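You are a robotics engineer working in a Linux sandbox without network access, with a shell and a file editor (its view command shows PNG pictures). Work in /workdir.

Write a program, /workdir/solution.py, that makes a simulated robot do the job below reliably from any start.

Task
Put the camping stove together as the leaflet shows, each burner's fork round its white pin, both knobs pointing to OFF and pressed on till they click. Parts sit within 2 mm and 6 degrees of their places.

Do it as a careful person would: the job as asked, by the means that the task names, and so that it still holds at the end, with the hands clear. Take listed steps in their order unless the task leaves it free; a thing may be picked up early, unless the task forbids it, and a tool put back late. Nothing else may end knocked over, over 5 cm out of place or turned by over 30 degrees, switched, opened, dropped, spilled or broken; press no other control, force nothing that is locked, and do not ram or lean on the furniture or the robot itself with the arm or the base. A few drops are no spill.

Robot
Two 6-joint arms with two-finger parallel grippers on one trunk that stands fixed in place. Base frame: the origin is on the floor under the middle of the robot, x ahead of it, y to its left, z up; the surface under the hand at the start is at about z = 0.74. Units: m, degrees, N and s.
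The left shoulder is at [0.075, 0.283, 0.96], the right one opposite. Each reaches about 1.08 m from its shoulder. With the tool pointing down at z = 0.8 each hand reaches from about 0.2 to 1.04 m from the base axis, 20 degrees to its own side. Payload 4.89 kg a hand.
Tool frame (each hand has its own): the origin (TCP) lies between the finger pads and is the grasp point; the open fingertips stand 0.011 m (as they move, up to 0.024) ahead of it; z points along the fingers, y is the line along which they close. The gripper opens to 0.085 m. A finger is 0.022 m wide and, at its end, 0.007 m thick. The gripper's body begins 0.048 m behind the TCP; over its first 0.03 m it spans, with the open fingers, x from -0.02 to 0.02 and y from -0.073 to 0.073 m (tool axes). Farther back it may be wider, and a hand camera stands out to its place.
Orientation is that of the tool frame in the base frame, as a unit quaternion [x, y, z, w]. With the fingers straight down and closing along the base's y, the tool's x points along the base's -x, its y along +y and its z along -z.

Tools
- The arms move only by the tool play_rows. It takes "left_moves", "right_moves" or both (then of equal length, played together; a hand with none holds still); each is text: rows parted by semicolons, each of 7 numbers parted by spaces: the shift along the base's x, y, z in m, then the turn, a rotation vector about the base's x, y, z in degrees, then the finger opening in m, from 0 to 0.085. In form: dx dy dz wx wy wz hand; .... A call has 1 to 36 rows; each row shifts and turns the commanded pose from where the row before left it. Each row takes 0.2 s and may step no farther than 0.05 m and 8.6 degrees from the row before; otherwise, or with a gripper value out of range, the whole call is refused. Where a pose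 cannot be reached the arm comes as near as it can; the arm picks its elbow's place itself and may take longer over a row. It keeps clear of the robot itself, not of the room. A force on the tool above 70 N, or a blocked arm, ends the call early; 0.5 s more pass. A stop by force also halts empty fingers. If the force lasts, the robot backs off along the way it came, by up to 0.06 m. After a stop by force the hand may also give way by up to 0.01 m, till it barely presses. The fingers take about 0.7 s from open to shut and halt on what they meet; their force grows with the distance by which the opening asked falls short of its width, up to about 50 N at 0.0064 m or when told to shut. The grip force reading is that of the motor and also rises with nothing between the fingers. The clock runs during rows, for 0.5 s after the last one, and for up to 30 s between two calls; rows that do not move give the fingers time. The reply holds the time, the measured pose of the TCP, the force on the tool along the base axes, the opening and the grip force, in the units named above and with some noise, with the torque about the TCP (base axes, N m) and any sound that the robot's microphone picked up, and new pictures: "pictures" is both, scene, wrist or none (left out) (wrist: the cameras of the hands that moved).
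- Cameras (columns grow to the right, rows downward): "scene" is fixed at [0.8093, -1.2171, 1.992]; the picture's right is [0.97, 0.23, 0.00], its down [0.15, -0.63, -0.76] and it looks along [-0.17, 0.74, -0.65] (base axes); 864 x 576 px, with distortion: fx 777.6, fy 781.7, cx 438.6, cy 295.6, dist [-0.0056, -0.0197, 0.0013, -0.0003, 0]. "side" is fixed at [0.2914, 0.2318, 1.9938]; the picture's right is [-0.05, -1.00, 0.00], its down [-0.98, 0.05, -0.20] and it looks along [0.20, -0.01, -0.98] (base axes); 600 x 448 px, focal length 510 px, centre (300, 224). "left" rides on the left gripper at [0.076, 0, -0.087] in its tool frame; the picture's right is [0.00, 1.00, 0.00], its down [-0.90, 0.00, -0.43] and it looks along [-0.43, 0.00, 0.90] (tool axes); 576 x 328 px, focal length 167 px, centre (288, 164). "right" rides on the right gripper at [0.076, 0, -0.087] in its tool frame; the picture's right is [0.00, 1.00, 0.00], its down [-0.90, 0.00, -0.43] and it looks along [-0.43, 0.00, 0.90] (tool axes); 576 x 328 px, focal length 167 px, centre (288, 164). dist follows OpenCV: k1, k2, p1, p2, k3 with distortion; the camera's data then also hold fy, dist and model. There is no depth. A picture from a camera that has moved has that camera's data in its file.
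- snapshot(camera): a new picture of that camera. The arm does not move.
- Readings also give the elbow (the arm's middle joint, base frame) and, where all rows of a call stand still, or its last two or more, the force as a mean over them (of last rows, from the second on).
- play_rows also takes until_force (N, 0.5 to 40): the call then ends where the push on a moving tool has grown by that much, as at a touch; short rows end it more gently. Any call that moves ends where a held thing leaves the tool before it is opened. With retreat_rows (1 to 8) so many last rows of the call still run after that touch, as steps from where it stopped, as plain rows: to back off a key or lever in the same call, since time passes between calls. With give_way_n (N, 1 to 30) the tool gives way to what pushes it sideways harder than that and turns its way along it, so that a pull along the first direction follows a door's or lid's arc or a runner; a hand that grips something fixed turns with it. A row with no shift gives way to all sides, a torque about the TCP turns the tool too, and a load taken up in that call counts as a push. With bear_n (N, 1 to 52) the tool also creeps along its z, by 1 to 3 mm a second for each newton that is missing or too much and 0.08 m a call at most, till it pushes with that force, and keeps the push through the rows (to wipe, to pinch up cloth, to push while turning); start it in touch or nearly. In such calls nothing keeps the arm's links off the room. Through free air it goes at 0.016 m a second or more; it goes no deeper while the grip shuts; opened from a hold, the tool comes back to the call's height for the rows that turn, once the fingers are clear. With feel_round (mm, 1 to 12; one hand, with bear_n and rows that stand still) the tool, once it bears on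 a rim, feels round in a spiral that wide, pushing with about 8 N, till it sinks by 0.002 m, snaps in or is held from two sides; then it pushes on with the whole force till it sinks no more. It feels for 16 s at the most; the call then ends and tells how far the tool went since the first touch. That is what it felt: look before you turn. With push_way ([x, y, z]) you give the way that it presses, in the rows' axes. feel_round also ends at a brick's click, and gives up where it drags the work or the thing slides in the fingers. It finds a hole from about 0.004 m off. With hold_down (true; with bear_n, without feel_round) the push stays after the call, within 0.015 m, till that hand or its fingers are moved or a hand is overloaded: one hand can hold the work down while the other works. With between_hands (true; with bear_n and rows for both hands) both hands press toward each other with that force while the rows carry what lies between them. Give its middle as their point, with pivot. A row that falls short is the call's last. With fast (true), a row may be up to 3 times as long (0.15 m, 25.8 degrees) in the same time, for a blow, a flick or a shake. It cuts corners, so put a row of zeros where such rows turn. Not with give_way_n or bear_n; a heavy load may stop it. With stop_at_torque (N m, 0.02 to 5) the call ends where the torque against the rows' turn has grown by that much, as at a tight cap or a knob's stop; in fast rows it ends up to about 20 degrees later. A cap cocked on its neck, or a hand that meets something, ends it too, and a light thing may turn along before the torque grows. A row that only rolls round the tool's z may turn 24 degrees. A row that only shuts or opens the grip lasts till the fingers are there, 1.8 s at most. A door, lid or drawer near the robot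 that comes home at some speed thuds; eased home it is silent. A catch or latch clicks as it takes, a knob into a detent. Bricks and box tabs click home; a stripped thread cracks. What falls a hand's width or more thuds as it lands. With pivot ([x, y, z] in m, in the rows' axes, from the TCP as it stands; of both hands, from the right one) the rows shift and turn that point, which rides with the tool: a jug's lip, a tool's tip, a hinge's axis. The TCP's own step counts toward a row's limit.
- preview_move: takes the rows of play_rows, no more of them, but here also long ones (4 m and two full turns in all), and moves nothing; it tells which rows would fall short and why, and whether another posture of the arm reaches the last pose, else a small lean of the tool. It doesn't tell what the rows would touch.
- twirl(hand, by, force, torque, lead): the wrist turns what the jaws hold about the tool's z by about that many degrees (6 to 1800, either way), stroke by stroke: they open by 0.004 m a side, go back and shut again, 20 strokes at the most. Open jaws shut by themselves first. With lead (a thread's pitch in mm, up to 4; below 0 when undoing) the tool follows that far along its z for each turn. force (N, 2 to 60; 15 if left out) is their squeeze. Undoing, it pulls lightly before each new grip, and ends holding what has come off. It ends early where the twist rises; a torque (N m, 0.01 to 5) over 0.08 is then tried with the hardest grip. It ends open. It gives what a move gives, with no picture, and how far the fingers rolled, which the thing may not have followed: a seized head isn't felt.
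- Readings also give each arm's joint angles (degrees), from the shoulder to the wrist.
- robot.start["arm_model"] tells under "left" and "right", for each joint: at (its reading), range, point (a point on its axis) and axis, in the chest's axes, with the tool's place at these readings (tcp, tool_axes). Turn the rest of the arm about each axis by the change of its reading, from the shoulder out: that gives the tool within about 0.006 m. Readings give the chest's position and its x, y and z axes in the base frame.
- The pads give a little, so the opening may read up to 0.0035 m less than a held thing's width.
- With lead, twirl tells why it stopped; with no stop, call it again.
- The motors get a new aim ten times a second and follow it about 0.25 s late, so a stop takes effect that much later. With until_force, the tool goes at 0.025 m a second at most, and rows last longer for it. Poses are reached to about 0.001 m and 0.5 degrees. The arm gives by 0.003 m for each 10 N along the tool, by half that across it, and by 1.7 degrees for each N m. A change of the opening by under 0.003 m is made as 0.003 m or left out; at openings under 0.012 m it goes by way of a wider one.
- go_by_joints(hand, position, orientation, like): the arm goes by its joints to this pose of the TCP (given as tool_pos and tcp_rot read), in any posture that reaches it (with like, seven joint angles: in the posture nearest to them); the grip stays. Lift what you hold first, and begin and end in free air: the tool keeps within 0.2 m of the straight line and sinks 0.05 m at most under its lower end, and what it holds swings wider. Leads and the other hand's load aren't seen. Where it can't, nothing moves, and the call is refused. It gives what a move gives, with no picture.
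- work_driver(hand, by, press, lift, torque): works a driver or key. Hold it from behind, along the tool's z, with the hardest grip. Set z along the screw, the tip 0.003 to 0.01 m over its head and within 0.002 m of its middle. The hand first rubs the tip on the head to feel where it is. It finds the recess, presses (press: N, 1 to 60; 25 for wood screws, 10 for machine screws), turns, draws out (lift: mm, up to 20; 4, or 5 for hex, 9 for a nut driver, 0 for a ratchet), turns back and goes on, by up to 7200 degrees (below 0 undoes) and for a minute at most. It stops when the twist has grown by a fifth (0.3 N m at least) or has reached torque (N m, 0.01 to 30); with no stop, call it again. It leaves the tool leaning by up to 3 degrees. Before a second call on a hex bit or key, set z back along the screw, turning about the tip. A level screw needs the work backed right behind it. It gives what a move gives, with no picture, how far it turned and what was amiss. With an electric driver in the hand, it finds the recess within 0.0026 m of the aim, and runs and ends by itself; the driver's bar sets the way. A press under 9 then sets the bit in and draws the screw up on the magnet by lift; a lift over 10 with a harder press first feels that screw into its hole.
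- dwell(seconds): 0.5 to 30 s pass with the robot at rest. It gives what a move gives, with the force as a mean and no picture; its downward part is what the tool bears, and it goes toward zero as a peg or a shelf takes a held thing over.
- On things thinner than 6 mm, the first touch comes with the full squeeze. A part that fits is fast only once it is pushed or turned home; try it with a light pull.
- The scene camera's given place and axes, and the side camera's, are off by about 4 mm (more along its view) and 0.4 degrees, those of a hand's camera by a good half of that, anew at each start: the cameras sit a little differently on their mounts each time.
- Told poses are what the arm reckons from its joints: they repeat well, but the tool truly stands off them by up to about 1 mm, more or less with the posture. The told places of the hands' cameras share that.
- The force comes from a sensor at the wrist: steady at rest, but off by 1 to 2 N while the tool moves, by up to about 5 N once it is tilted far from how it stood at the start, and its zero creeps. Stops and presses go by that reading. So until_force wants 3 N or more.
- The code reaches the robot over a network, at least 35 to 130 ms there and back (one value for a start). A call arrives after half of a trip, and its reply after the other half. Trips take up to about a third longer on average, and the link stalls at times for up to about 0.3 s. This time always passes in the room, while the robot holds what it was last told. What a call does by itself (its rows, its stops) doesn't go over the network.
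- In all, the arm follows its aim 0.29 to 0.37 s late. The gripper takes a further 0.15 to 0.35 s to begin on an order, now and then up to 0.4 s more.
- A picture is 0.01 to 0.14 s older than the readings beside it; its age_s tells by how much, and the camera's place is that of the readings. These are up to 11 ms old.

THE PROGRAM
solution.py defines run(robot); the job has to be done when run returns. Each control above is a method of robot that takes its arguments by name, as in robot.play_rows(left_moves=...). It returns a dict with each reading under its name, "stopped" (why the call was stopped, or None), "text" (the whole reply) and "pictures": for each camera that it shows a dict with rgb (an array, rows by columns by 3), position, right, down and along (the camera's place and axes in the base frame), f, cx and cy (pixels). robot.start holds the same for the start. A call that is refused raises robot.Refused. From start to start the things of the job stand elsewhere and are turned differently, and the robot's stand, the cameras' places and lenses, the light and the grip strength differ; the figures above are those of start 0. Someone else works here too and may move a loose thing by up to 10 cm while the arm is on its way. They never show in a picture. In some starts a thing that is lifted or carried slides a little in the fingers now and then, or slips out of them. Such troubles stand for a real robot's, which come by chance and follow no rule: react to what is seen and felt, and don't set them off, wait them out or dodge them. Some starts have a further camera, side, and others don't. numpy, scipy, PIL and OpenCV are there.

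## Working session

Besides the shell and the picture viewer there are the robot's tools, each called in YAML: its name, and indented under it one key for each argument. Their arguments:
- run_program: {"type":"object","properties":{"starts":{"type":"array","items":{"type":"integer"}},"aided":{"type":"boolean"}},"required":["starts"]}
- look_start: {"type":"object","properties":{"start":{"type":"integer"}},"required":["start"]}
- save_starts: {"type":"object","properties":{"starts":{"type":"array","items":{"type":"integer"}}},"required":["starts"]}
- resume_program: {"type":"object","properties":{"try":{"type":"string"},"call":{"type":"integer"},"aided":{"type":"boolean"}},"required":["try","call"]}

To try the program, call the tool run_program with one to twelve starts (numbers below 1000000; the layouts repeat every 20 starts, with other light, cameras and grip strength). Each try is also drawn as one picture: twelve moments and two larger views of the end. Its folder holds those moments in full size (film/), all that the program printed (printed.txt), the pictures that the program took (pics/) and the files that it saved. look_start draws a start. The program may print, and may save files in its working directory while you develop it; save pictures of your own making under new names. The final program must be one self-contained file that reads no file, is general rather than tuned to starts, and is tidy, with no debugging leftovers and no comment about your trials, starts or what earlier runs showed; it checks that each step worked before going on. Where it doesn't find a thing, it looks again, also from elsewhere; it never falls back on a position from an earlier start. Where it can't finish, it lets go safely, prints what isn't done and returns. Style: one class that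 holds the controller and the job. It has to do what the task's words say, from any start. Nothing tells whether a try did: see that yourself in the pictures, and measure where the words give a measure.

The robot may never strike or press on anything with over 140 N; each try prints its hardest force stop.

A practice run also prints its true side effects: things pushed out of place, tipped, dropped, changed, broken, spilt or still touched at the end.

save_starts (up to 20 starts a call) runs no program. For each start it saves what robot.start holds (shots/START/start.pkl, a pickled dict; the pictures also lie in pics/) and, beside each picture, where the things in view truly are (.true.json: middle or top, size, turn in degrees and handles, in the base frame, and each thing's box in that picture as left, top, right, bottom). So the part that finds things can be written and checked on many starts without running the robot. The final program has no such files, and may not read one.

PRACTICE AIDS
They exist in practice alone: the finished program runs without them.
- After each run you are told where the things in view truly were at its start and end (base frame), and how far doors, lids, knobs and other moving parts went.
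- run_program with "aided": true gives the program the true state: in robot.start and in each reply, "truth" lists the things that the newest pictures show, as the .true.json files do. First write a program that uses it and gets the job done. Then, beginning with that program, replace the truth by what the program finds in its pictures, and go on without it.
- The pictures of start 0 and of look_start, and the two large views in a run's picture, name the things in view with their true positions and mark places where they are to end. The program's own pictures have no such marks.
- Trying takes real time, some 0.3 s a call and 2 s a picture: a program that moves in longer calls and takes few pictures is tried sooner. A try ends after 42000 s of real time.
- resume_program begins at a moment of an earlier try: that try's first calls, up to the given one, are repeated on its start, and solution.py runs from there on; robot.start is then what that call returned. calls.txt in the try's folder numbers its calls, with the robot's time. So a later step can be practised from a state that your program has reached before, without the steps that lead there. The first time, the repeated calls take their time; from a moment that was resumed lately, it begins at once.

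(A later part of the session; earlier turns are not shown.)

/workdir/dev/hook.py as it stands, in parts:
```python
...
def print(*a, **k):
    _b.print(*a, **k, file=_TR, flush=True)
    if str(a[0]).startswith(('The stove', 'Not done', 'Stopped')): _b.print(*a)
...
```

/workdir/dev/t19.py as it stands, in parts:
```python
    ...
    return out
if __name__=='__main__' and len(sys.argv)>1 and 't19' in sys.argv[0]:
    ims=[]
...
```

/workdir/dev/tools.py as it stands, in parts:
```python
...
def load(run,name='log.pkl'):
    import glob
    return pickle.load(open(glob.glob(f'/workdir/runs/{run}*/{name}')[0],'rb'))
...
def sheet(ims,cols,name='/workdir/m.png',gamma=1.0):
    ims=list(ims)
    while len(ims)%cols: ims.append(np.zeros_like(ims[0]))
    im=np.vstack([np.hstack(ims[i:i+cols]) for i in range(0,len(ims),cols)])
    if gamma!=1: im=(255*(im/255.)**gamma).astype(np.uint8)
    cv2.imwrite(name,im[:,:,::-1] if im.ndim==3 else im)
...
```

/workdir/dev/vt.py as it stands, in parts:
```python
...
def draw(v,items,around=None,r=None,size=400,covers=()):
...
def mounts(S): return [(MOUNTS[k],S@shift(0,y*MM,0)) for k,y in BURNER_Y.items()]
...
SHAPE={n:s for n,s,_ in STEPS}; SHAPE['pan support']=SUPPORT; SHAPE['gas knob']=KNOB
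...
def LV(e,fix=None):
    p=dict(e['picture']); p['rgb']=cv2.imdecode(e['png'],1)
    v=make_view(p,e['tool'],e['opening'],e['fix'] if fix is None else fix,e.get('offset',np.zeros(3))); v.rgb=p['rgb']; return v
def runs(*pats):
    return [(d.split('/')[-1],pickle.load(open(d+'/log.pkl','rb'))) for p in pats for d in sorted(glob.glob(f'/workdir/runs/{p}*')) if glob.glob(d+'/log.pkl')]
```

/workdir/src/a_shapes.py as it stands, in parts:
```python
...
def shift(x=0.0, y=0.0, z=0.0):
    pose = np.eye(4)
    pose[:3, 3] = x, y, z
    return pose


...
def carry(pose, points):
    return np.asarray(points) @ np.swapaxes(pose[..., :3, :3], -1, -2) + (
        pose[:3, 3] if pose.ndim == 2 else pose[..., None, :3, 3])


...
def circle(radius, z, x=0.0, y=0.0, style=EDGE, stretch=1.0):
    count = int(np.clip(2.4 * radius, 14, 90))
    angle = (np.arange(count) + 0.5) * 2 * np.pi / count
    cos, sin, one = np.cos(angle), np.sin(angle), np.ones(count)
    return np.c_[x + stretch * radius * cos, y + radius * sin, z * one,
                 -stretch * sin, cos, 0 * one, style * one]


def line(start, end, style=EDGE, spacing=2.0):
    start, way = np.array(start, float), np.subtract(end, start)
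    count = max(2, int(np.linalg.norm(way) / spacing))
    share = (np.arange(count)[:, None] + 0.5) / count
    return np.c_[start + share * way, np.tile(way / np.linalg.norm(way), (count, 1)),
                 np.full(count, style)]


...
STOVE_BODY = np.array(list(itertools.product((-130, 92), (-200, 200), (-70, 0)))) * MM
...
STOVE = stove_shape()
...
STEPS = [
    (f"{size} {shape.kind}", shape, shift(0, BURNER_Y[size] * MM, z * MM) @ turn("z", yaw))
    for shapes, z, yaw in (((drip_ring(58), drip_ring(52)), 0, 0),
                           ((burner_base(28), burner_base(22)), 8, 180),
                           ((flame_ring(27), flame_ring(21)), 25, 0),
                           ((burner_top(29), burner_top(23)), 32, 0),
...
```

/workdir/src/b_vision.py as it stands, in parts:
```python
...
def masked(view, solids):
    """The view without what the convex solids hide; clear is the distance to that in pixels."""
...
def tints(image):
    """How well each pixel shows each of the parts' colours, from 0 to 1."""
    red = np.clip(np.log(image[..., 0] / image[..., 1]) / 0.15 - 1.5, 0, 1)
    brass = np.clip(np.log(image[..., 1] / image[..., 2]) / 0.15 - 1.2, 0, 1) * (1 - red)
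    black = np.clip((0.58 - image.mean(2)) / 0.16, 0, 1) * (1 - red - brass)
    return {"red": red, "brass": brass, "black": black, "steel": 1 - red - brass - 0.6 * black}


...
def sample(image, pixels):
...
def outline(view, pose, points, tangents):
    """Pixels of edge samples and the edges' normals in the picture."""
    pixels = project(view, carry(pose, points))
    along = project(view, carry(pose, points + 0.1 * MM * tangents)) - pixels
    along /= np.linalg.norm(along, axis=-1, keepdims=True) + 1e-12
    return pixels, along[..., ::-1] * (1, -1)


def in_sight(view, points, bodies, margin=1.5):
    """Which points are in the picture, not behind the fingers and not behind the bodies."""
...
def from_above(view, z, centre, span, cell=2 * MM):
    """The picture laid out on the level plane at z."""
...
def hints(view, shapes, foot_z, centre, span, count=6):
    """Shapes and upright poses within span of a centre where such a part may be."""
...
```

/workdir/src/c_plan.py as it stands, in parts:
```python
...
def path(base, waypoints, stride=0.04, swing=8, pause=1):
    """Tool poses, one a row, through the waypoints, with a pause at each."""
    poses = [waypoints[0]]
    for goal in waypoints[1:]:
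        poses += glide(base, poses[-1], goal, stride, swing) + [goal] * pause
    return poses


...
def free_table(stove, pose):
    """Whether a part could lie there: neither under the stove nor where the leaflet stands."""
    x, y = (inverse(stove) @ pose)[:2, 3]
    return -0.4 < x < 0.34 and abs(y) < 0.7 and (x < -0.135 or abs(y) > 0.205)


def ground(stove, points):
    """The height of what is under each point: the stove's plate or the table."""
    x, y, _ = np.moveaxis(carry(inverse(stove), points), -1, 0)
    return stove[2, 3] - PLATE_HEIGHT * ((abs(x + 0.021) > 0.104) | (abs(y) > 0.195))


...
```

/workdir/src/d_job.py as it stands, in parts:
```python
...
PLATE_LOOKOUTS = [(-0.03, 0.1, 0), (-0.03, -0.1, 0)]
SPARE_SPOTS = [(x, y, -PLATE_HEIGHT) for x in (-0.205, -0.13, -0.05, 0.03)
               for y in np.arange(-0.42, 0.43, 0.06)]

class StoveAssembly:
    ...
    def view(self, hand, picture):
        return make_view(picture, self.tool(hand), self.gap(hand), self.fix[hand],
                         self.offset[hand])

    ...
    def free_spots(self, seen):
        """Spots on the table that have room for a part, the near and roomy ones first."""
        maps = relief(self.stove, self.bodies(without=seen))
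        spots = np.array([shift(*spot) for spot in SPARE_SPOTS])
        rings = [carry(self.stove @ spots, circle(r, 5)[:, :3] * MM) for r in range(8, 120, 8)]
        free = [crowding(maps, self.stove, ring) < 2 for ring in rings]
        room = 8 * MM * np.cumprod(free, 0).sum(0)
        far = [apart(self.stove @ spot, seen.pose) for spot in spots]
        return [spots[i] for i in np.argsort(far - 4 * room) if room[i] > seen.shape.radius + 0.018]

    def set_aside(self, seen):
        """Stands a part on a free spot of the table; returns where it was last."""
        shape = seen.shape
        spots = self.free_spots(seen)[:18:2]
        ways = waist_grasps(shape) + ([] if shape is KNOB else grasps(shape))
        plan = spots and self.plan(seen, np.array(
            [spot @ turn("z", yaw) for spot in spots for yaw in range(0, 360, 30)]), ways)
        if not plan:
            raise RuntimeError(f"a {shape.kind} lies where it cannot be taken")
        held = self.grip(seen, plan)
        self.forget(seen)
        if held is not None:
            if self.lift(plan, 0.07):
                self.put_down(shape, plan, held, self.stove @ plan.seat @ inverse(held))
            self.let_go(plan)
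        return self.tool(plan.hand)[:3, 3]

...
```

```bash
cd /workdir; for s in 44 43 46; do echo "## $s"; awk '/== flip/{f=1} f' runs/015_start$s/trace.txt | grep -v -E "make_out|HUNT|ASIDE" | sed 's/ rel \[[^]]*\]//' | cut -c1-175; done
```

```text
## 44
== flip small burner top
  plan #19 v16 right cost 8.1 take (378.2 29.3 757.3 y-105.0 t60.0) put (370.1 40.5 771.4 y0.2 t54.0) w46 rest 114
  close #20 v17 (382.6 45.0 738.5 y-0.0 t0.0) score 0.95  TRUE [0.382, 0.044, 0.747] y-174.0 t0 z0.74
  grip #23 v17 True gap 45.9
  down #26 v17 True 1.0 [-0.2, -0.2, -1.2]
  FOUND #34 v23 small burner top (363.6 41.8 753.5 y165.4 t179.7) score 0.71   TRUE [0.363, 0.041, 0.747] y-170.0 t180 z0.74
  plan #35 v23 right cost 16.1 take (362.5 29.1 757.2 y-95.1 t59.7) put (368.3 40.5 768.0 y0.2 t51.6) w46 rest 68
  grip #39 v24 True gap 45.5
   #40 STOP stopped in row 3 (right hand): the held thing left the tool; the commanded pose is now the measured one
  LIFT failed #40 v24 gap 34.7
  FOUND #49 v30 small burner top (364.0 42.2 753.5 y-168.6 t179.4) score 0.81   TRUE [0.364, 0.041, 0.747] y-173.0 t180 z0.74
  plan #51 v30 left cost 16.6 take (365.7 29.6 757.1 y-82.8 t59.9) put (368.3 40.5 768.0 y0.2 t51.6) w46 rest 68
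  descent #56 v31 False [-0.4  0.   1.5] [ 1.3 -0.4 -0.7 -0.3  0.  -0.2] [-1.4, -0.3, 3.7]
  grip #57 v31 True gap 45.9
  down #60 v31 True 1.5 [1.2, 0.6, 5.5]
  FOUND #68 v37 small burner top (348.8 39.9 738.6 y52.4 t0.0) score 0.93 stands  TRUE [0.348, 0.039, 0.747] y-90.0 t0 z0.74
== flip large burner top
  plan #70 v37 left cost 8.7 take (361.1 161.7 756.1 y-135.0 t60.0) put (373.5 153.9 775.5 y30.2 t54.0) w58 rest 114
  close #71 v38 (371.6 172.3 738.4 y0.0 t0.0) score 0.91  TRUE [0.371, 0.171, 0.747] y-88.0 t0 z0.74
  grip #74 v38 True gap 58.1
  down #78 v38 True 2.0 [0.5, -0.8, 3.8]
  FOUND #85 v44 large burner top (365.3 145.0 753.5 y-62.3 t178.3) score 0.81  
  plan #86 v44 left cost 17.2 take (356.4 139.2 756.3 y-147.7 t58.4) put (371.8 152.9 772.1 y30.2 t51.6) w58 rest 68
  grip #90 v45 True gap 56.8
  down #94 v45 True 1.4 [0.5, 0.2, 3.4]
  FOUND #101 v51 large burner top (358.2 142.9 738.6 y52.3 t0.0) score 0.93 stands  TRUE [0.358, 0.142, 0.747] y-161.0 t0 z0.74
== flip small burner base
  plan #101 v51 None
  cannot flip a burner base lies where it cannot be taken
Not done: large drip ring, small drip ring, large burner base, small burner base, large flame ring, small flame ring, large burner top, small burner top, large pan support, sm
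calls 102 pictures 51 time 419.7 real 403 cpu 80
## 43
== flip small burner top
  cannot flip a burner top lies where it cannot be taken
== flip large burner top
  plan #20 v16 left cost 9.1 take (303.0 197.8 756.8 y-120.0 t60.0) put (327.9 198.4 776.3 y60.2 t54.0) w58 rest 114
  close #21 v17 (310.5 210.6 739.1 y0.0 t0.0) score 0.95  TRUE [0.311, 0.21, 0.747] y-90.0 t0 z0.74
  grip #24 v17 True gap 57.2
  down #28 v17 True 1.8 [-1.6, -4.3, -1.4]
  FOUND #35 v23 large burner top (323.2 189.2 754.1 y168.8 t178.3) score 0.79   TRUE [0.323, 0.189, 0.747] y-98.0 t180 z0.74
  plan #36 v23 left cost 16.9 take (316.7 180.8 756.9 y-128.0 t58.4) put (327.0 196.8 772.9 y60.2 t51.6) w58 rest 68
  grip #40 v24 True gap 57.2
  down #44 v24 True 1.0 [-1.2, -3.7, -0.7]
  FOUND #51 v30 large burner top (317.5 188.0 739.4 y52.5 t0.0) score 0.94 stands  TRUE [0.317, 0.188, 0.747] y-153.0 t0 z0.74
== flip small burner base
  plan #51 v30 None
  cannot flip a burner base lies where it cannot be taken
Not done: large drip ring, small drip ring, large burner base, small burner base, large flame ring, small flame ring, large burner top, small burner top, large pan support, sm
calls 52 pictures 30 time 225.8 real 229 cpu 48
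## 46
== flip small burner top
  plan #20 v16 left cost 8.9 take (345.1 58.0 757.3 y-150.0 t60.0) put (319.8 -30.3 771.4 y0.2 t54.0) w46 rest 114
  close #21 v17 (359.4 66.7 738.4 y0.0 t0.0) score 0.59  TRUE [0.36, 0.066, 0.747] y-127.0 t0 z0.74
  grip #24 v17 True gap 46.0
  down #27 v17 True 3.0 [-0.3, 0.7, 0.3]
  FOUND #37 v23 small burner top (313.0 -32.6 752.9 y110.1 t179.5) score 0.68   TRUE [0.314, -0.033, 0.747] y-165.0 t180 z0.74
  plan #38 v23 left cost 18.8 take (312.6 -21.0 760.5 y92.7 t60.1) put (314.7 -30.3 765.5 y0.2 t51.6) w46 rest 68
  grip #42 v24 True gap 45.2
  down #45 v24 True 1.3 [-0.4, 0.8, 0.3]
  FOUND #55 v30 small burner top (302.1 -32.2 738.5 y-0.0 t0.0) score 0.95 stands  TRUE [0.302, -0.033, 0.747] y78.0 t0 z0.74
== flip large burner top
   #56 preview left hand would fall short: row 5, 13 (row 5: the arm would meet the robot's body; short by 0.004 m and 3.0 degrees; no clear posture reaches the last pose from
   #57 preview left hand would fall short: row 13 (row 13: the arm would meet the robot's body; short by 0.022 m and 0.0 degrees; no clear posture reaches the last pose from h
   #58 preview left hand would fall short: row 13 (row 13: the arm would meet the robot's body; short by 0.022 m and 0.0 degrees; no clear posture reaches the last pose from h
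   #60 preview right hand would fall short: row 8, 9, 10, 11, 12, 13, 16 (row 8: the arm would meet the robot's body; short by 0.056 m and 0.0 degrees; no clear posture reache
  plan #60 v30 None
  cannot flip a burner top lies where it cannot be taken
== flip small burner base
  plan #60 v30 None
  cannot flip a burner base lies where it cannot be taken
Not done: large drip ring, small drip ring, large burner base, small burner base, large flame ring, small flame ring, large burner top, small burner top, large pan support, sm
calls 60 pictures 30 time 256.9 real 240 cpu 41
```

```bash
cd /workdir; python3 - <<'EOF'
def sub(f,a,b):
    s=open(f).read(); assert s.count(a)==1,(f,a,s.count(a)); open(f,'w').write(s.replace(a,b))
D='src/d_job.py'
sub(D,"seen.shape.radius + 0.018]","seen.shape.radius + 0.008]")
sub(D,'''for x in (-0.205, -0.13, -0.05, 0.03)
               for y in np.arange(-0.42, 0.43, 0.06)]''','''for x in (-0.21, -0.17, -0.11, -0.04, 0.03)
               for y in np.arange(-0.42, 0.43, 0.04)]''')
sub(D,"self.free_spots(seen)[:18:2]","self.free_spots(seen)[:27:3]")
EOF
sh dev/build.sh dev/inject1.py
```

```text
1676 solution.py
```

run_program:
  starts: [43,44,108,109,110,111,112,113]
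  aided: true

```text
start 43: the program ran to its end; ended at 1092 s after 323 calls; force stops 0; side effects: none; picture: runs/016_start43/film.png
truly, at the start (base frame, m): large drip ring middle [0.434, -0.236, 0.747], turned 142.0 degrees; large burner base middle [0.332, 0.397, 0.751], turned -87.0 degrees; large flame ring middle [0.312, 0.009, 0.746], turned -4.0 degrees; large burner top middle [0.311, 0.21, 0.747], turned -90.0 degrees; pan support middle [0.565, 0.512, 0.766], turned -110.0 degrees; small drip ring middle [0.337, 0.498, 0.747], turned 179.0 degrees; small burner base middle [0.289, -0.14, 0.751], turned -18.0 degrees; small flame ring middle [0.304, 0.299, 0.746], turned 49.0 degrees; small burner top middle [0.336, 0.093, 0.747], turned 28.0 degrees; pan support middle [0.642, -0.165, 0.766], turned 165.0 degrees; gas knob middle [0.371, 0.594, 0.753], turned -177.0 degrees; gas knob middle [0.356, -0.066, 0.753], turned -130.0 degrees; camping stove middle [0.527, 0.15, 0.791], turned -90.0 degrees; leaflet middle [0.769, 0.184, 0.873], turned -89.0 degrees
truly, at the end (base frame, m): large drip ring middle [0.54, 0.25, 0.817], turned 142.0 degrees; large burner base middle [0.534, 0.25, 0.829], turned -90.0 degrees; large flame ring middle [0.54, 0.25, 0.841], turned -4.0 degrees; large burner top middle [0.54, 0.25, 0.849], turned -90.0 degrees; pan support middle [0.54, 0.25, 0.836], turned 180.0 degrees; small drip ring middle [0.54, 0.051, 0.817], turned 179.0 degrees; small burner base middle [0.534, 0.05, 0.829], turned -90.0 degrees; small flame ring middle [0.54, 0.049, 0.841], turned 145.0 degrees; small burner top middle [0.54, 0.05, 0.849], turned -123.0 degrees; pan support middle [0.54, 0.05, 0.836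], turned -180.0 degrees; gas knob middle [0.438, 0.105, 0.825], turned -89.0 degrees; gas knob middle [0.438, 0.195, 0.825], turned -90.0 degrees
The stove is assembled.

start 44: the program ran to its end; ended at 1087 s after 359 calls; force stops 0; side effects: none; picture: runs/016_start44/film.png
truly, at the start (base frame, m): large drip ring middle [0.445, -0.274, 0.747], turned 76.0 degrees; large burner base middle [0.394, 0.419, 0.751], turned 63.0 degrees; large flame ring middle [0.525, -0.149, 0.746], turned -84.0 degrees; large burner top middle [0.371, 0.171, 0.747], turned -88.0 degrees; pan support middle [0.571, 0.437, 0.766], turned -65.0 degrees; small drip ring middle [0.387, 0.553, 0.747], turned -72.0 degrees; small burner base middle [0.381, -0.14, 0.751], turned 145.0 degrees; small flame ring middle [0.377, 0.25, 0.746], turned -9.0 degrees; small burner top middle [0.382, 0.044, 0.747], turned -174.0 degrees; pan support middle [0.655, -0.218, 0.766], turned -79.0 degrees; gas knob middle [0.727, 0.613, 0.753], turned 33.0 degrees; gas knob middle [0.542, -0.385, 0.753], turned 97.0 degrees; camping stove middle [0.577, 0.1, 0.791], turned -90.0 degrees; leaflet middle [0.853, 0.095, 0.873], turned -91.0 degrees
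truly, at the end (base frame, m): large drip ring middle [0.59, 0.201, 0.817], turned 79.0 degrees; large burner base middle [0.583, 0.201, 0.829], turned -90.0 degrees; large flame ring middle [0.59, 0.2, 0.841], turned 46.0 degrees; large burner top middle [0.589, 0.2, 0.849], turned -88.0 degrees; pan support middle [0.59, 0.2, 0.836], turned 0.0 degrees; small drip ring middle [0.591, 0.0, 0.817], turned -56.0 degrees; small burner base middle [0.584, 0.0, 0.829], turned -90.0 degrees; small flame ring middle [0.59, 0.0, 0.841], turned -54.0 degrees; small burner top middle [0.59, 0.001, 0.849], turned 53.0 degrees; pan support middle [0.59, 0.0, 0.836], turned -90.0 degrees; gas knob middle [0.488, 0.055, 0.825], turned -90.0 degrees; gas knob middle [0.488, 0.145, 0.825], turned -90.0 degrees
The stove is assembled.

start 108: the program ran to its end; ended at 1385 s after 430 calls; force stops 0; side effects: none; picture: runs/016_start108/film.png
truly, at the start (base frame, m): large drip ring middle [0.5, -0.318, 0.747], turned 95.0 degrees; large burner base middle [0.381, 0.404, 0.751], turned -41.0 degrees; large flame ring middle [0.391, 0.006, 0.746], turned -6.0 degrees; large burner top middle [0.393, 0.171, 0.747], turned -25.0 degrees; pan support middle [0.593, 0.552, 0.766], turned -1.0 degrees; small drip ring middle [0.413, 0.522, 0.747], turned -85.0 degrees; small burner base middle [0.449, -0.123, 0.751], turned 149.0 degrees; small flame ring middle [0.41, 0.293, 0.746], turned 57.0 degrees; small burner top middle [0.407, 0.084, 0.747], turned 29.0 degrees; pan support middle [0.693, -0.162, 0.766], turned -78.0 degrees; gas knob middle [0.389, 0.613, 0.753], turned -164.0 degrees; gas knob middle [0.632, -0.326, 0.753], turned -25.0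 degrees; camping stove middle [0.577, 0.15, 0.791], turned -90.0 degrees; leaflet middle [0.856, 0.183, 0.873], turned -87.0 degrees
truly, at the end (base frame, m): large drip ring middle [0.589, 0.251, 0.817], turned 97.0 degrees; large burner base middle [0.583, 0.25, 0.829], turned -90.0 degrees; large flame ring middle [0.59, 0.25, 0.841], turned -39.0 degrees; large burner top middle [0.59, 0.25, 0.849], turned 18.0 degrees; pan support middle [0.59, 0.251, 0.836], turned 0.0 degrees; small drip ring middle [0.59, 0.05, 0.817], turned -69.0 degrees; small burner base middle [0.584, 0.05, 0.829], turned -89.0 degrees; small flame ring middle [0.59, 0.05, 0.841], turned -107.0 degrees; small burner top middle [0.59, 0.049, 0.849], turned 33.0 degrees; pan support middle [0.59, 0.05, 0.836], turned 0.0 degrees; gas knob middle [0.488, 0.195, 0.825], turned -90.0 degrees; gas knob middle [0.488, 0.105, 0.825], turned -90.0 degrees
The stove is assembled.

start 109: the program ran to its end; ended at 1012 s after 342 calls; force stops 0; side effects: none; picture: runs/016_start109/film.png
truly, at the start (base frame, m): large drip ring middle [0.367, -0.343, 0.747], turned 139.0 degrees; large burner base middle [0.311, 0.363, 0.751], turned -159.0 degrees; large flame ring middle [0.33, -0.003, 0.746], turned -107.0 degrees; large burner top middle [0.44, 0.38, 0.747], turned 107.0 degrees; pan support middle [0.616, 0.404, 0.766], turned -85.0 degrees; small drip ring middle [0.457, 0.621, 0.747], turned -122.0 degrees; small burner base middle [0.345, -0.145, 0.751], turned -179.0 degrees; small flame ring middle [0.329, 0.262, 0.746], turned 22.0 degrees; small burner top middle [0.331, 0.162, 0.747], turned 135.0 degrees; pan support middle [0.547,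 -0.212, 0.766], turned -96.0 degrees; gas knob middle [0.358, 0.476, 0.753], turned -12.0 degrees; gas knob middle [0.521, -0.391, 0.753], turned 0.0 degrees; camping stove middle [0.527, 0.1, 0.791], turned -90.0 degrees; leaflet middle [0.796, -0.024, 0.873], turned -98.0 degrees
truly, at the end (base frame, m): large drip ring middle [0.54, 0.199, 0.817], turned 110.0 degrees; large burner base middle [0.534, 0.2, 0.829], turned -90.0 degrees; large flame ring middle [0.54, 0.2, 0.841], turned -106.0 degrees; large burner top middle [0.54, 0.2, 0.849], turned 151.0 degrees; pan support middle [0.54, 0.2, 0.836], turned 180.0 degrees; small drip ring middle [0.541, 0.0, 0.817], turned -123.0 degrees; small burner base middle [0.534, -0.001, 0.829], turned -90.0 degrees; small flame ring middle [0.54, 0.0, 0.841], turned 22.0 degrees; small burner top middle [0.54, 0.0, 0.849], turned 122.0 degrees; pan support middle [0.54, 0.0, 0.836], turned -180.0 degrees; gas knob middle [0.438, 0.145, 0.825], turned -89.0 degrees; gas knob middle [0.438, 0.055, 0.825], turned -90.0 degrees
The stove is assembled.

start 110: the program ran to its end; ended at 8130 s after 1344 calls; force stops 1, the hardest at 70 N; side effects: none; picture: runs/016_start110/film.png
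truly, at the start (base frame, m): large drip ring middle [0.473, -0.263, 0.747], turned 79.0 degrees; large burner base middle [0.404, 0.47, 0.751], turned 158.0 degrees; large flame ring middle [0.439, 0.052, 0.746], turned -73.0 degrees; large burner top middle [0.423, 0.328, 0.747], turned 25.0 degrees; pan support middle [0.668, 0.539, 0.766], turned -101.0 degrees; small drip ring middle [0.491, 0.639, 0.747], turned 34.0 degrees; small burner base middle [0.488, -0.084, 0.751], turned -30.0 degrees; small flame ring middle [0.492, 0.445, 0.746], turned 96.0 degrees; small burner top middle [0.399, -0.097, 0.747], turned 17.0 degrees; pan support middle [0.665, -0.121, 0.766], turned -173.0 degrees; gas knob middle [0.747, 0.741, 0.753], turned 60.0 degrees; gas knob middle [0.749, -0.263, 0.753], turned 178.0 degrees; camping stove middle [0.627, 0.2, 0.791], turned -90.0 degrees; leaflet middle [0.918, 0.287, 0.873], turned -84.0 degrees
truly, at the end (base frame, m): large drip ring middle [0.641, 0.301, 0.817], turned 80.0 degrees; large burner base middle [0.634, 0.3, 0.829], turned -90.0 degrees; large flame ring middle [0.641, 0.3, 0.841], turned -48.0 degrees; large burner top middle [0.64, 0.3, 0.849], turned 26.0 degrees; pan support middle [0.641, 0.299, 0.836], turned -90.0 degrees; small drip ring middle [0.64, 0.101, 0.817], turned 35.0 degrees; small burner base middle [0.634, 0.1, 0.829], turned -90.0 degrees; small flame ring middle [0.64, 0.1, 0.841], turned 29.0 degrees; small burner top middle [0.641, 0.099, 0.849], turned 16.0 degrees; pan support middle [0.64, 0.1, 0.836], turned -180.0 degrees; gas knob middle [0.538, 0.245, 0.825], turned -90.0 degrees; gas knob middle [0.538, 0.155, 0.825], turned -90.0 degrees
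The stove is assembled.

start 111: the program ran to its end; ended at 1020 s after 337 calls; force stops 0; side effects: none; picture: runs/016_start111/film.png
truly, at the start (base frame, m): large drip ring middle [0.609, -0.324, 0.747], turned -109.0 degrees; large burner base middle [0.606, 0.516, 0.751], turned -95.0 degrees; large flame ring middle [0.604, 0.012, 0.746], turned 170.0 degrees; large burner top middle [0.609, 0.398, 0.747], turned -57.0 degrees; pan support middle [0.885, 0.485, 0.766], turned 64.0 degrees; small drip ring middle [0.647, 0.632, 0.747], turned -172.0 degrees; small burner base middle [0.675, -0.447, 0.751], turned 17.0 degrees; small flame ring middle [0.569, 0.309, 0.746], turned 8.0 degrees; small burner top middle [0.568, 0.13, 0.747], turned -28.0 degrees; pan support middle [0.787, -0.213, 0.766], turned -91.0 degrees; gas knob middle [0.743, 0.494, 0.753], turned -37.0 degrees; gas knob middle [0.898, -0.243, 0.753], turned 20.0 degrees; camping stove middle [0.777, 0.1, 0.791], turned -90.0 degrees
truly, at the end (base frame, m): large drip ring middle [0.789, 0.2, 0.817], turned -109.0 degrees; large burner base middle [0.784, 0.2, 0.829], turned -90.0 degrees; large flame ring middle [0.79, 0.2, 0.841], turned 170.0 degrees; large burner top middle [0.79, 0.2, 0.849], turned -106.0 degrees; pan support middle [0.79, 0.2, 0.836], turned 180.0 degrees; small drip ring middle [0.789, 0.001, 0.817], turned -173.0 degrees; small burner base middle [0.783, 0.0, 0.829], turned -91.0 degrees; small flame ring middle [0.789, -0.001, 0.841], turned 8.0 degrees; small burner top middle [0.79, 0.0, 0.849], turned -28.0 degrees; pan support middle [0.79, 0.0, 0.836], turned -90.0 degrees; gas knob middle [0.688, 0.145, 0.825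], turned -90.0 degrees; gas knob middle [0.688, 0.055, 0.825], turned -90.0 degrees
The stove is assembled.

start 112: the program ran to its end; ended at 956 s after 310 calls; force stops 0; side effects: none; picture: runs/016_start112/film.png
truly, at the start (base frame, m): large drip ring middle [0.325, -0.324, 0.747], turned -68.0 degrees; large burner base middle [0.33, 0.377, 0.751], turned 131.0 degrees; large flame ring middle [0.266, -0.072, 0.746], turned 112.0 degrees; large burner top middle [0.268, 0.166, 0.747], turned -49.0 degrees; pan support middle [0.629, 0.469, 0.766], turned 119.0 degrees; small drip ring middle [0.332, 0.565, 0.747], turned 143.0 degrees; small burner base middle [0.351, -0.152, 0.751], turned 163.0 degrees; small flame ring middle [0.303, 0.272, 0.746], turned 100.0 degrees; small burner top middle [0.247, 0.051, 0.747], turned 85.0 degrees; pan support middle [0.59, -0.289, 0.766], turned 13.0 degrees; gas knob middle [0.431, 0.37, 0.753], turned 174.0 degrees; gas knob middle [0.312, -0.43, 0.753], turned 92.0 degrees; camping stove middle [0.477, 0.1, 0.791], turned -90.0 degrees; leaflet middle [0.758, 0.119, 0.873], turned -93.0 degrees
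truly, at the end (base frame, m): large drip ring middle [0.489, 0.199, 0.817], turned -98.0 degrees; large burner base middle [0.484, 0.201, 0.829], turned -90.0 degrees; large flame ring middle [0.49, 0.2, 0.841], turned 118.0 degrees; large burner top middle [0.489, 0.199, 0.849], turned -131.0 degrees; pan support middle [0.49, 0.2, 0.836], turned 90.0 degrees; small drip ring middle [0.49, 0.001, 0.817], turned 157.0 degrees; small burner base middle [0.484, 0.0, 0.829], turned -90.0 degrees; small flame ring middle [0.489, 0.0, 0.841], turned 110.0 degrees; small burner top middle [0.49, 0.0, 0.849], turned 81.0 degrees; pan support middle [0.49, 0.0, 0.836], turned 1.0 degrees; gas knob middle [0.388, 0.145, 0.825], turned -90.0 degrees; gas knob middle [0.388, 0.055, 0.825], turned -90.0 degrees
The stove is assembled.

start 113: the program ran to its end; ended at 1844 s after 490 calls; force stops 0; side effects: none; picture: runs/016_start113/film.png
truly, at the start (base frame, m): large drip ring middle [0.363, -0.24, 0.747], turned 92.0 degrees; large burner base middle [0.453, 0.356, 0.751], turned 91.0 degrees; large flame ring middle [0.289, -0.033, 0.746], turned 63.0 degrees; large burner top middle [0.365, 0.168, 0.747], turned -89.0 degrees; pan support middle [0.608, 0.435, 0.766], turned 164.0 degrees; small drip ring middle [0.409, 0.491, 0.747], turned -4.0 degrees; small burner base middle [0.302, -0.126, 0.751], turned 10.0 degrees; small flame ring middle [0.31, 0.251, 0.746], turned -108.0 degrees; small burner top middle [0.348, 0.077, 0.747], turned 19.0 degrees; pan support middle [0.62, -0.221, 0.766], turned -102.0 degrees; gas knob middle [0.413, 0.611, 0.753], turned 113.0 degrees; gas knob middle [0.568, -0.392, 0.753], turned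 -149.0 degrees; camping stove middle [0.527, 0.1, 0.791], turned -90.0 degrees; leaflet middle [0.834, 0.062, 0.873], turned -94.0 degrees
truly, at the end (base frame, m): large drip ring middle [0.54, 0.201, 0.817], turned 92.0 degrees; large burner base middle [0.534, 0.2, 0.829], turned -90.0 degrees; large flame ring middle [0.539, 0.2, 0.841], turned 63.0 degrees; large burner top middle [0.54, 0.2, 0.849], turned -89.0 degrees; pan support middle [0.539, 0.2, 0.836], turned 90.0 degrees; small drip ring middle [0.539, 0.001, 0.817], turned 10.0 degrees; small burner base middle [0.534, 0.0, 0.829], turned -89.0 degrees; small flame ring middle [0.539, 0.0, 0.841], turned -107.0 degrees; small burner top middle [0.539, 0.0, 0.849], turned 20.0 degrees; pan support middle [0.54, 0.0, 0.836], turned -90.0 degrees; gas knob middle [0.438, 0.145, 0.825], turned -90.0 degrees; gas knob middle [0.438, 0.055, 0.825], turned -90.0 degrees
The stove is assembled.
```

```bash
cd /workdir; grep -E "^==|STOP|SHORT|NOT SIT|FOUND|LIFT|Stopped|loaded|descent|grip .* False|place .* False|plan .* None|DROP" runs/016_start110/trace.txt | sed 's/; the commanded pose is now the measured one//; s/ rel \[[^]]*\]//' | cut -c1-190 | head -70; tail -1 runs/016_start110/trace.txt
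```

```text
== large drip ring #18 v16 t=87
== small drip ring #34 v21 t=130
== large burner base #47 v26 t=160
  DROP #57 v28 large burner base row 17 of 22 (607.9 320.7 888.6 y25.6 t0.4)
  FOUND #260 v204 large burner base (797.3 454.7 771.6 y-128.3 t129.1) score 0.37   TRUE [0.622, 0.327, 0.832] y-86.0 t48 z0.802
  grip #269 v206 False gap 72.1
   SHORT #358 v282 left (922.1 318.5 876.1 y-0.1 t25.1) (921.9 318.9 872.9 y0.0 t25.0) []
   SHORT #359 v283 left (832.0 419.7 870.0 y-0.0 t24.7) (831.6 418.7 872.9 y0.0 t25.0) []
  FOUND #371 v296 large burner base (838.8 257.9 754.5 y140.6 t58.1) score 0.43   TRUE [0.622, 0.327, 0.832] y-86.0 t48 z0.802
  grip #378 v298 False gap 72.4
   SHORT #463 v372 left (964.0 197.5 874.9 y0.5 t25.4) (965.6 197.1 866.3 y0.0 t25.0) []
   SHORT #464 v373 left (964.3 297.4 869.2 y-0.2 t25.1) (965.3 297.1 866.3 y0.0 t25.0) []
   SHORT #465 v374 left (953.2 102.6 855.1 y-0.4 t24.4) (951.1 103.0 866.3 y0.0 t25.0) []
   SHORT #473 v380 left (987.1 235.2 887.7 y-0.0 t25.8) (992.2 235.8 874.4 y0.0 t25.0) []
   #474 STOP stopped in row 25 (left hand): the force on the tool passed its limit at 70 N (the readings are from after the stop)
   SHORT #477 v383 left (907.5 234.7 871.4 y0.0 t25.0) (906.4 234.6 874.4 y0.0 t25.0) []
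  FOUND #635 v523 large burner base (710.4 -113.1 760.5 y-156.6 t55.5) score 0.37   TRUE [0.622, 0.327, 0.832] y-86.0 t48 z0.802
  grip #642 v525 False gap 71.6
  FOUND #672 v551 large burner base (703.8 -96.6 759.3 y-160.3 t57.0) score 0.46   TRUE [0.622, 0.327, 0.832] y-86.0 t48 z0.802
  descent #677 v552 True [0.6 0.6 3.9] [-0.8 -0.6 -3.9  0.5 -0.5  0.1] [0.4, 0.8, 8.5]
   SHORT #679 v552 left (723.6 -79.8 820.4 y-14.5 t19.9) (725.0 -79.3 824.0 y-14.4 t20.5) []
  grip #679 v553 False gap 72.4
  FOUND #985 v803 large burner base (529.2 366.2 837.2 y-61.2 t88.9) score 0.39   TRUE [0.622, 0.327, 0.832] y-86.0 t48 z0.802
  grip #992 v805 False gap 72.4
  FOUND #1092 v891 large burner base (630.3 318.5 823.0 y-174.2 t47.5) score 0.59   TRUE [0.622, 0.327, 0.832] y-86.0 t48 z0.802
  FOUND #1108 v898 large burner base (430.2 176.3 738.3 y90.1 t0.0) score 0.57 stands  TRUE [0.43, 0.184, 0.751] y-180.0 t0 z0.74
== large burner base #1111 v901 t=7537
== small burner base #1124 v906 t=7565
== large flame ring #1138 v911 t=7596
  DROP #1149 v913 large flame ring row 8 of 15 (539.3 175.0 884.5 y0.1 t0.2)
  FOUND #1156 v919 large flame ring (561.1 207.6 807.7 y0.0 t0.5) score 0.75   TRUE [0.561, 0.209, 0.816] y-76.0 t0 z0.81
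  FOUND #1175 v926 large flame ring (430.4 97.6 738.2 y137.5 t0.0) score 0.78 stands  TRUE [0.43, 0.099, 0.746] y-76.0 t0 z0.74
== large flame ring #1177 v928 t=7708
== small flame ring #1191 v932 t=7734
  DROP #1201 v934 small flame ring row 10 of 17 (581.7 237.0 883.9 y-11.9 t0.2)
  FOUND #1208 v940 small flame ring (603.4 185.8 807.8 y-170.1 t0.8) score 0.75   TRUE [0.603, 0.187, 0.816] y121.0 t0 z0.81
  FOUND #1227 v947 small flame ring (433.2 17.1 738.2 y137.5 t0.0) score 0.81 stands  TRUE [0.433, 0.018, 0.746] y51.0 t0 z0.74
== small flame ring #1229 v949 t=7849
  grip #1232 v951 False gap 54.4
== small flame ring #1232 v951 t=7857
== large burner top #1248 v956 t=7886
== small burner top #1260 v960 t=7911
== large pan support #1272 v964 t=7938
== small pan support #1285 v969 t=7968
== left gas knob #1300 v974 t=8003
   SHORT #1317 v978 left (538.1 244.8 850.5 y-0.2 t0.3) (538.1 244.8 872.0 y-0.2 t0.3) []
== right gas knob #1319 v979 t=8054
   SHORT #1334 v983 right (538.8 154.2 850.8 y-0.1 t0.4) (538.8 154.3 863.3 y-0.1 t0.4) []
   SHORT #1336 v983 right (537.3 154.1 888.1 y-0.1 t0.4) (538.8 154.0 890.8 y-0.1 t0.4) []
calls 1344 pictures 991 time 8129.5 real 9203 cpu 3654
```

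```bash
cd /workdir; awk '/DROP.*large burner base/{f=1} f' runs/016_start110/trace.txt | cut -c1-110 | head -16; grep -B14 "FOUND #1092" runs/016_start110/trace.txt | cut -c1-110 | tail -8; python3 - <<'EOF'
exec(open('/workdir/dev/vt.py').read())
name,L=runs('016_start110')[0]
idx=[i for i,e in enumerate(L) if e['ctx'][-1:]==['hunt']]
print(idx[:5])
ims=[draw(LV(L[i]),[],(0.622,0.327,0.832),0.09,380) for i in (idx[0],888,889)]+[cv2.resize(draw(LV(L[i]),[],r=1.0),(380,216)) for i in (372,380,381)]
ims=[cv2.copyMakeBorder(m,0,380-m.shape[0],0,0,cv2.BORDER_CONSTANT) for m in ims]
sheet(ims,3)
EOF
```

```text
  DROP #57 v28 large burner base row 17 of 22 (607.9 320.7 888.6 y25.6 t0.4)
  HUNT #59 v29 large burner base [640.5 297.9 909.3]
  make_out #60 v30 1 large burner base (637.4 120.8 849.8 y163.1 t177.8) score 0.34 
  make_out #60 v30 1 large burner base (635.7 297.4 856.5 y-132.1 t162.2) score 0.38 
  make_out #60 v30 1 large burner base (637.4 119.8 848.8 y-107.4 t176.3) score 0.32 
  make_out #60 v30 1 large burner base (834.2 308.7 772.0 y71.1 t71.7) score 0.48 
  make_out #64 v34 4 large burner base (808.8 341.4 757.2 y84.4 t58.3) score 0.24  TRUE [0.622, 0.327, 0.832] 
  make_out #64 v34 1 large burner base (687.6 506.9 785.8 y33.5 t74.8) score 0.40 
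  make_out #65 v35 1 large burner base (632.3 125.3 856.0 y40.5 t165.6) score 0.34 
  make_out #65 v35 1 large burner base (632.7 124.3 854.7 y50.7 t166.2) score 0.33 
  make_out #65 v35 1 large burner base (663.2 302.7 844.5 y32.4 t73.8) score 0.41 
  make_out #65 v35 1 large burner base (694.6 511.8 778.0 y18.0 t73.3) score 0.57 
  make_out #69 v39 4 large burner base (732.1 525.1 781.0 y-52.7 t122.4) score 0.36  TRUE [0.622, 0.327, 0.832
  make_out #70 v40 1 large burner base (628.0 98.4 851.0 y28.2 t178.3) score 0.42 
  make_out #76 v44 4 large burner base (626.8 98.3 844.9 y80.3 t177.8) score 0.27  TRUE [0.622, 0.327, 0.832] 
  make_out #76 v44 1 large burner base (627.9 98.5 851.4 y50.8 t178.1) score 0.42 
  make_out #1078 v878 1 large burner base (585.7 -123.0 763.0 y-11.4 t55.9) score 0.34 
  make_out #1080 v879 1 large burner base (428.2 328.7 769.5 y96.9 t173.9) score 0.25 
  make_out #1084 v883 4 large burner base (421.1 327.0 761.9 y-19.1 t173.7) score 0.00  TRUE [0.622, 0.327, 0.
  make_out #1084 v883 1 large burner base (497.4 439.2 760.5 y-42.5 t17.1) score 0.38 
  make_out #1088 v887 4 large burner base (496.2 447.9 763.9 y-7.3 t166.2) score 0.23  TRUE [0.622, 0.327, 0.8
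  make_out #1088 v887 1 large burner base (630.6 319.2 822.2 y-174.1 t46.4) score 0.53 
  make_out #1092 v891 4 large burner base (630.3 318.5 823.0 y-174.2 t47.5) score 0.59  TRUE [0.622, 0.327, 0.
  FOUND #1092 v891 large burner base (630.3 318.5 823.0 y-174.2 t47.5) score 0.59  rel [ -9.5 119.8  14.1]  TR
[30, 31, 32, 33, 34]
```

View /workdir/m.png

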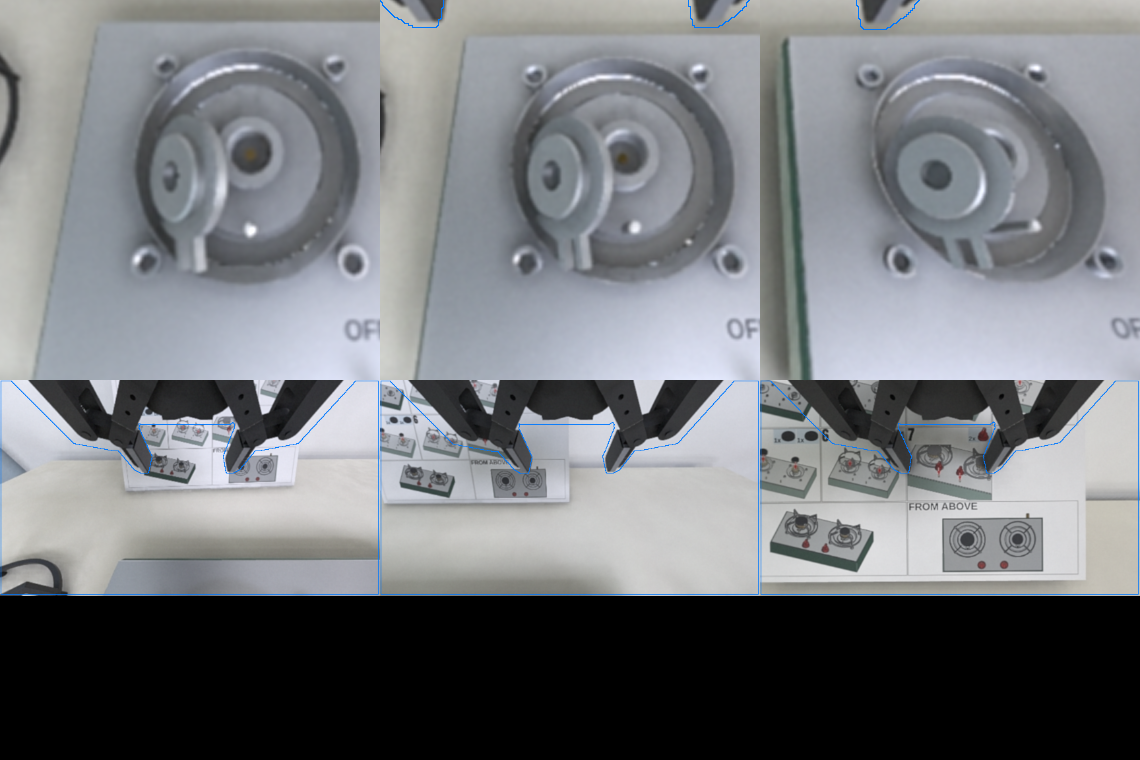

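```bash
cd /workdir; cat > dev/odd.py <<'EOF'
def unexplained(view, bodies):
    """The view without the edges that the known bodies account for."""
    expected = np.zeros_like(view.field, np.float32)
    for shape, pose in bodies:
        seen = in_sight(view, carry(pose, shape.points), [(shape, pose)])
        pixels, normals = outline(view, pose, shape.points[seen], shape.tangents[seen])
        for pixel, normal in zip(pixels, normals):
            along = 2 * normal[::-1] * (1, -1)
            cv2.line(expected, *np.round([pixel - along, pixel + along]).astype(int).tolist(),
                     doubled(normal).tolist(), TH)
    alike = (view.field * expected).sum(2) / (np.linalg.norm(view.field, axis=2) + 1e-6)
    return SimpleNamespace(**{**vars(view), "field": view.field * (alike < AL)[..., None]})
TH=4; AL=0.6
def doubled(normals):
    return np.stack([normals[..., 0] ** 2 - normals[..., 1] ** 2, 2 * normals[..., 0] * normals[..., 1]], -1)
def oddities(view, shape, z, centre, span, count=6, W=1.0):
    plane = from_above(view, z + shape.height / 2, centre, span)
    strength = (view.field ** 2).sum(2) * (view.clear > 2)
    tint = sample(view.tints[shape.colour] * (view.clear > 2), plane.pixels)
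    layer = sample(strength.astype(np.float32), plane.pixels)
    field = sample((view.field * (view.clear > 2)[..., None]).astype(np.float32), plane.pixels)
    sig = 0.5 * shape.radius / plane.cell
    B = lambda a: cv2.GaussianBlur(a.astype(np.float32), (0, 0), sig)
    score = B(np.linalg.norm(field, axis=2)) - W * np.linalg.norm(B(field), axis=2)
    score *= np.minimum(3 * B(tint), 1)
    out = []
    for _ in range(count):
        row, column = np.unravel_index(score.argmax(), score.shape)
        out.append((score[row, column], np.array([plane.xs[column], plane.ys[row], z])))
        cv2.circle(score, (int(column), int(row)), int((0.02 + 0.3 * shape.radius) / plane.cell), -1.0, -1)
    return out
EOF
cat > dev/t26.py <<'EOF'
exec(open('/workdir/dev/vt.py').read()); exec(open('/workdir/dev/odd.py').read())
import os
if not os.path.exists('dev/hunts.pkl'):
    H=[]
    for d in sorted(glob.glob('/workdir/runs/01[2356]_*')):
        L=pickle.load(open(d+'/log.pkl','rb')); name=d.split('/')[-1]; cnt=collections.Counter()
        for i,e in enumerate(L):
            M=[m for m in e['notes'].get('make_out',[]) if len(m[1])==1]
            if not M: continue
            nm,_,_,_,_,loose=M[0]; sh=SHAPE[nm]
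            known=[p for k,p in loose if k==nm]+[e['stove']@p for k,p in e['seated'].items() if k.endswith(nm)]
            T=[t for t in e['truth'] or [] if t['name']==nm and all(np.hypot(*(p[:2,3]-t['centre'][:2]))>0.012 for p in known)]
            if len(T)!=1: continue
            t=T[0]; key=(nm,tuple(np.round(np.array(t['centre'])*100).astype(int)))
            v=LV(e); c=np.array(t['centre'])
            if np.linalg.norm(c[:2]-e['tool'][:2,3])>0.22 or not in_sight(v,c[None],[])[0]: continue
            cnt[key]+=1
            if cnt[key]>2: continue
            multi=[m[1] for f in L[i:i+400] for m in f['notes'].get('make_out',[]) if len(m[1])>1 and m[0]==nm and np.hypot(*(m[2][:2]-c[:2]))<0.03][:1]
            H.append(dict(run=name,i=i,e=e,name=nm,t=t,loose=loose,multi=[L[k] for k in multi[0]] if multi else None))
    pickle.dump(H,open('dev/hunts.pkl','wb'))
H=pickle.load(open('dev/hunts.pkl','rb'))
SH={n:s for n,s,_ in STEPS}
def bodies_of(h):
    e=h['e']; S=e['stove']
    return mounts(S)+[(SH[k],S@p) for k,p in e['seated'].items()]+[(SHAPE[k],p) for k,p in h['loose']]
if __name__=='__main__':
  rows=[]
  for h in H:
    e=h['e']; v=LV(e); sh=SHAPE[h['name']]; S=e['stove']; c=np.array(h['t']['centre']); bodies=bodies_of(h)
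    centre=e['tool'][:3,3]; lev=ground(S,c); tol=0.021
    old=[p for _,p in hints(v,[sh],lev,centre,0.22) if abs(ground(S,p[:3,3])-lev)<0.01]
    ro=next((k for k,p in enumerate(old) if abs(p[:2,3]-c[:2]).max()<tol),-1)
    u=unexplained(v,[(STOVE,S),*bodies])
    if lev<S[2,3]: u=masked(u,[carry(S,STOVE_BODY)])
    new=[(s,p) for s,p in oddities(u,sh,lev,centre,0.22,12) if abs(ground(S,p)-lev)<0.01 and (lev>=S[2,3] or free_table(S,shift(*p)))]
    rn=next((k for k,(s,p) in enumerate(new) if abs(p[:2]-c[:2]).max()<tol),-1)
    rows.append((h['name'].replace('large ','').replace('small ',''),h['run'][4:]+':%d'%h['i'],h['t']['tilt'],'plate' if lev>=S[2,3] else 'table',ro,rn))
  for kind in sorted({r[0] for r in rows}):
    print(kind,' '.join('%s%d:%d/%d'%(r[3][0],r[2],r[4],r[5]) for r in rows if r[0]==kind))
EOF
time python3 dev/t26.py
```

```text
burner base p0:0/-1 t0:0/0 t0:0/2 t180:0/0 t0:0/0 p0:0/-1 t0:0/0 t180:1/1 t0:1/0 t180:0/0 t0:1/0 p0:0/1 t0:0/0 t165:4/0 t42:0/0 t0:1/0 t0:0/1 p48:-1/-1 p48:-1/-1 t0:2/0 p0:0/-1 t0:1/1 t0:1/0 t0:2/1
burner top t0:0/0 p0:1/-1 p0:0/-1 t0:0/3 p0:1/-1 t0:0/1 p180:0/-1 p0:1/-1 t0:0/1 p0:0/-1 t0:0/5 t180:0/1 t0:0/3 t180:0/1 t180:0/2 t0:0/4 t0:0/4 t180:0/6 t0:0/7 t0:0/3 p21:0/0 t0:0/2 t0:0/0 p0:0/-1 t0:0/1 p0:0/-1 t0:0/3
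drip ring p10:0/0 t0:0/0 p11:0/0 t0:0/0 t0:0/0 p0:0/0 t0:0/0 p0:0/3 t0:0/0 p0:0/-1 t0:0/0
flame ring t0:0/0 t0:0/0 t0:0/0 p8:0/0 t0:0/0 p19:0/0 t0:0/0 p0:0/0 t11:-1/10 t0:0/0 p0:0/0 t0:0/0 p0:0/0 t0:0/0 t0:0/0 p0:0/0 t0:0/0
gas knob t0:0/0 p0:0/0 t0:0/0 p131:0/0 t90:0/0 t0:0/0 p0:1/0 t0:0/0 t89:0/0 t0:0/0 t0:0/0 t0:0/0 p90:1/0 t0:0/0
pan support p0:0/3 p0:0/4 t0:0/-1 t0:0/3 t0:0/2 p0:0/1 t0:0/-1 t90:-1/-1 t90:-1/-1 t0:0/-1 t0:0/-1 p0:0/1 t0:0/-1 p0:0/3 t0:0/-1 t0:0/2 t0:0/2
real	0m23.137s
user	0m21.176s
sys	0m0.887s
```

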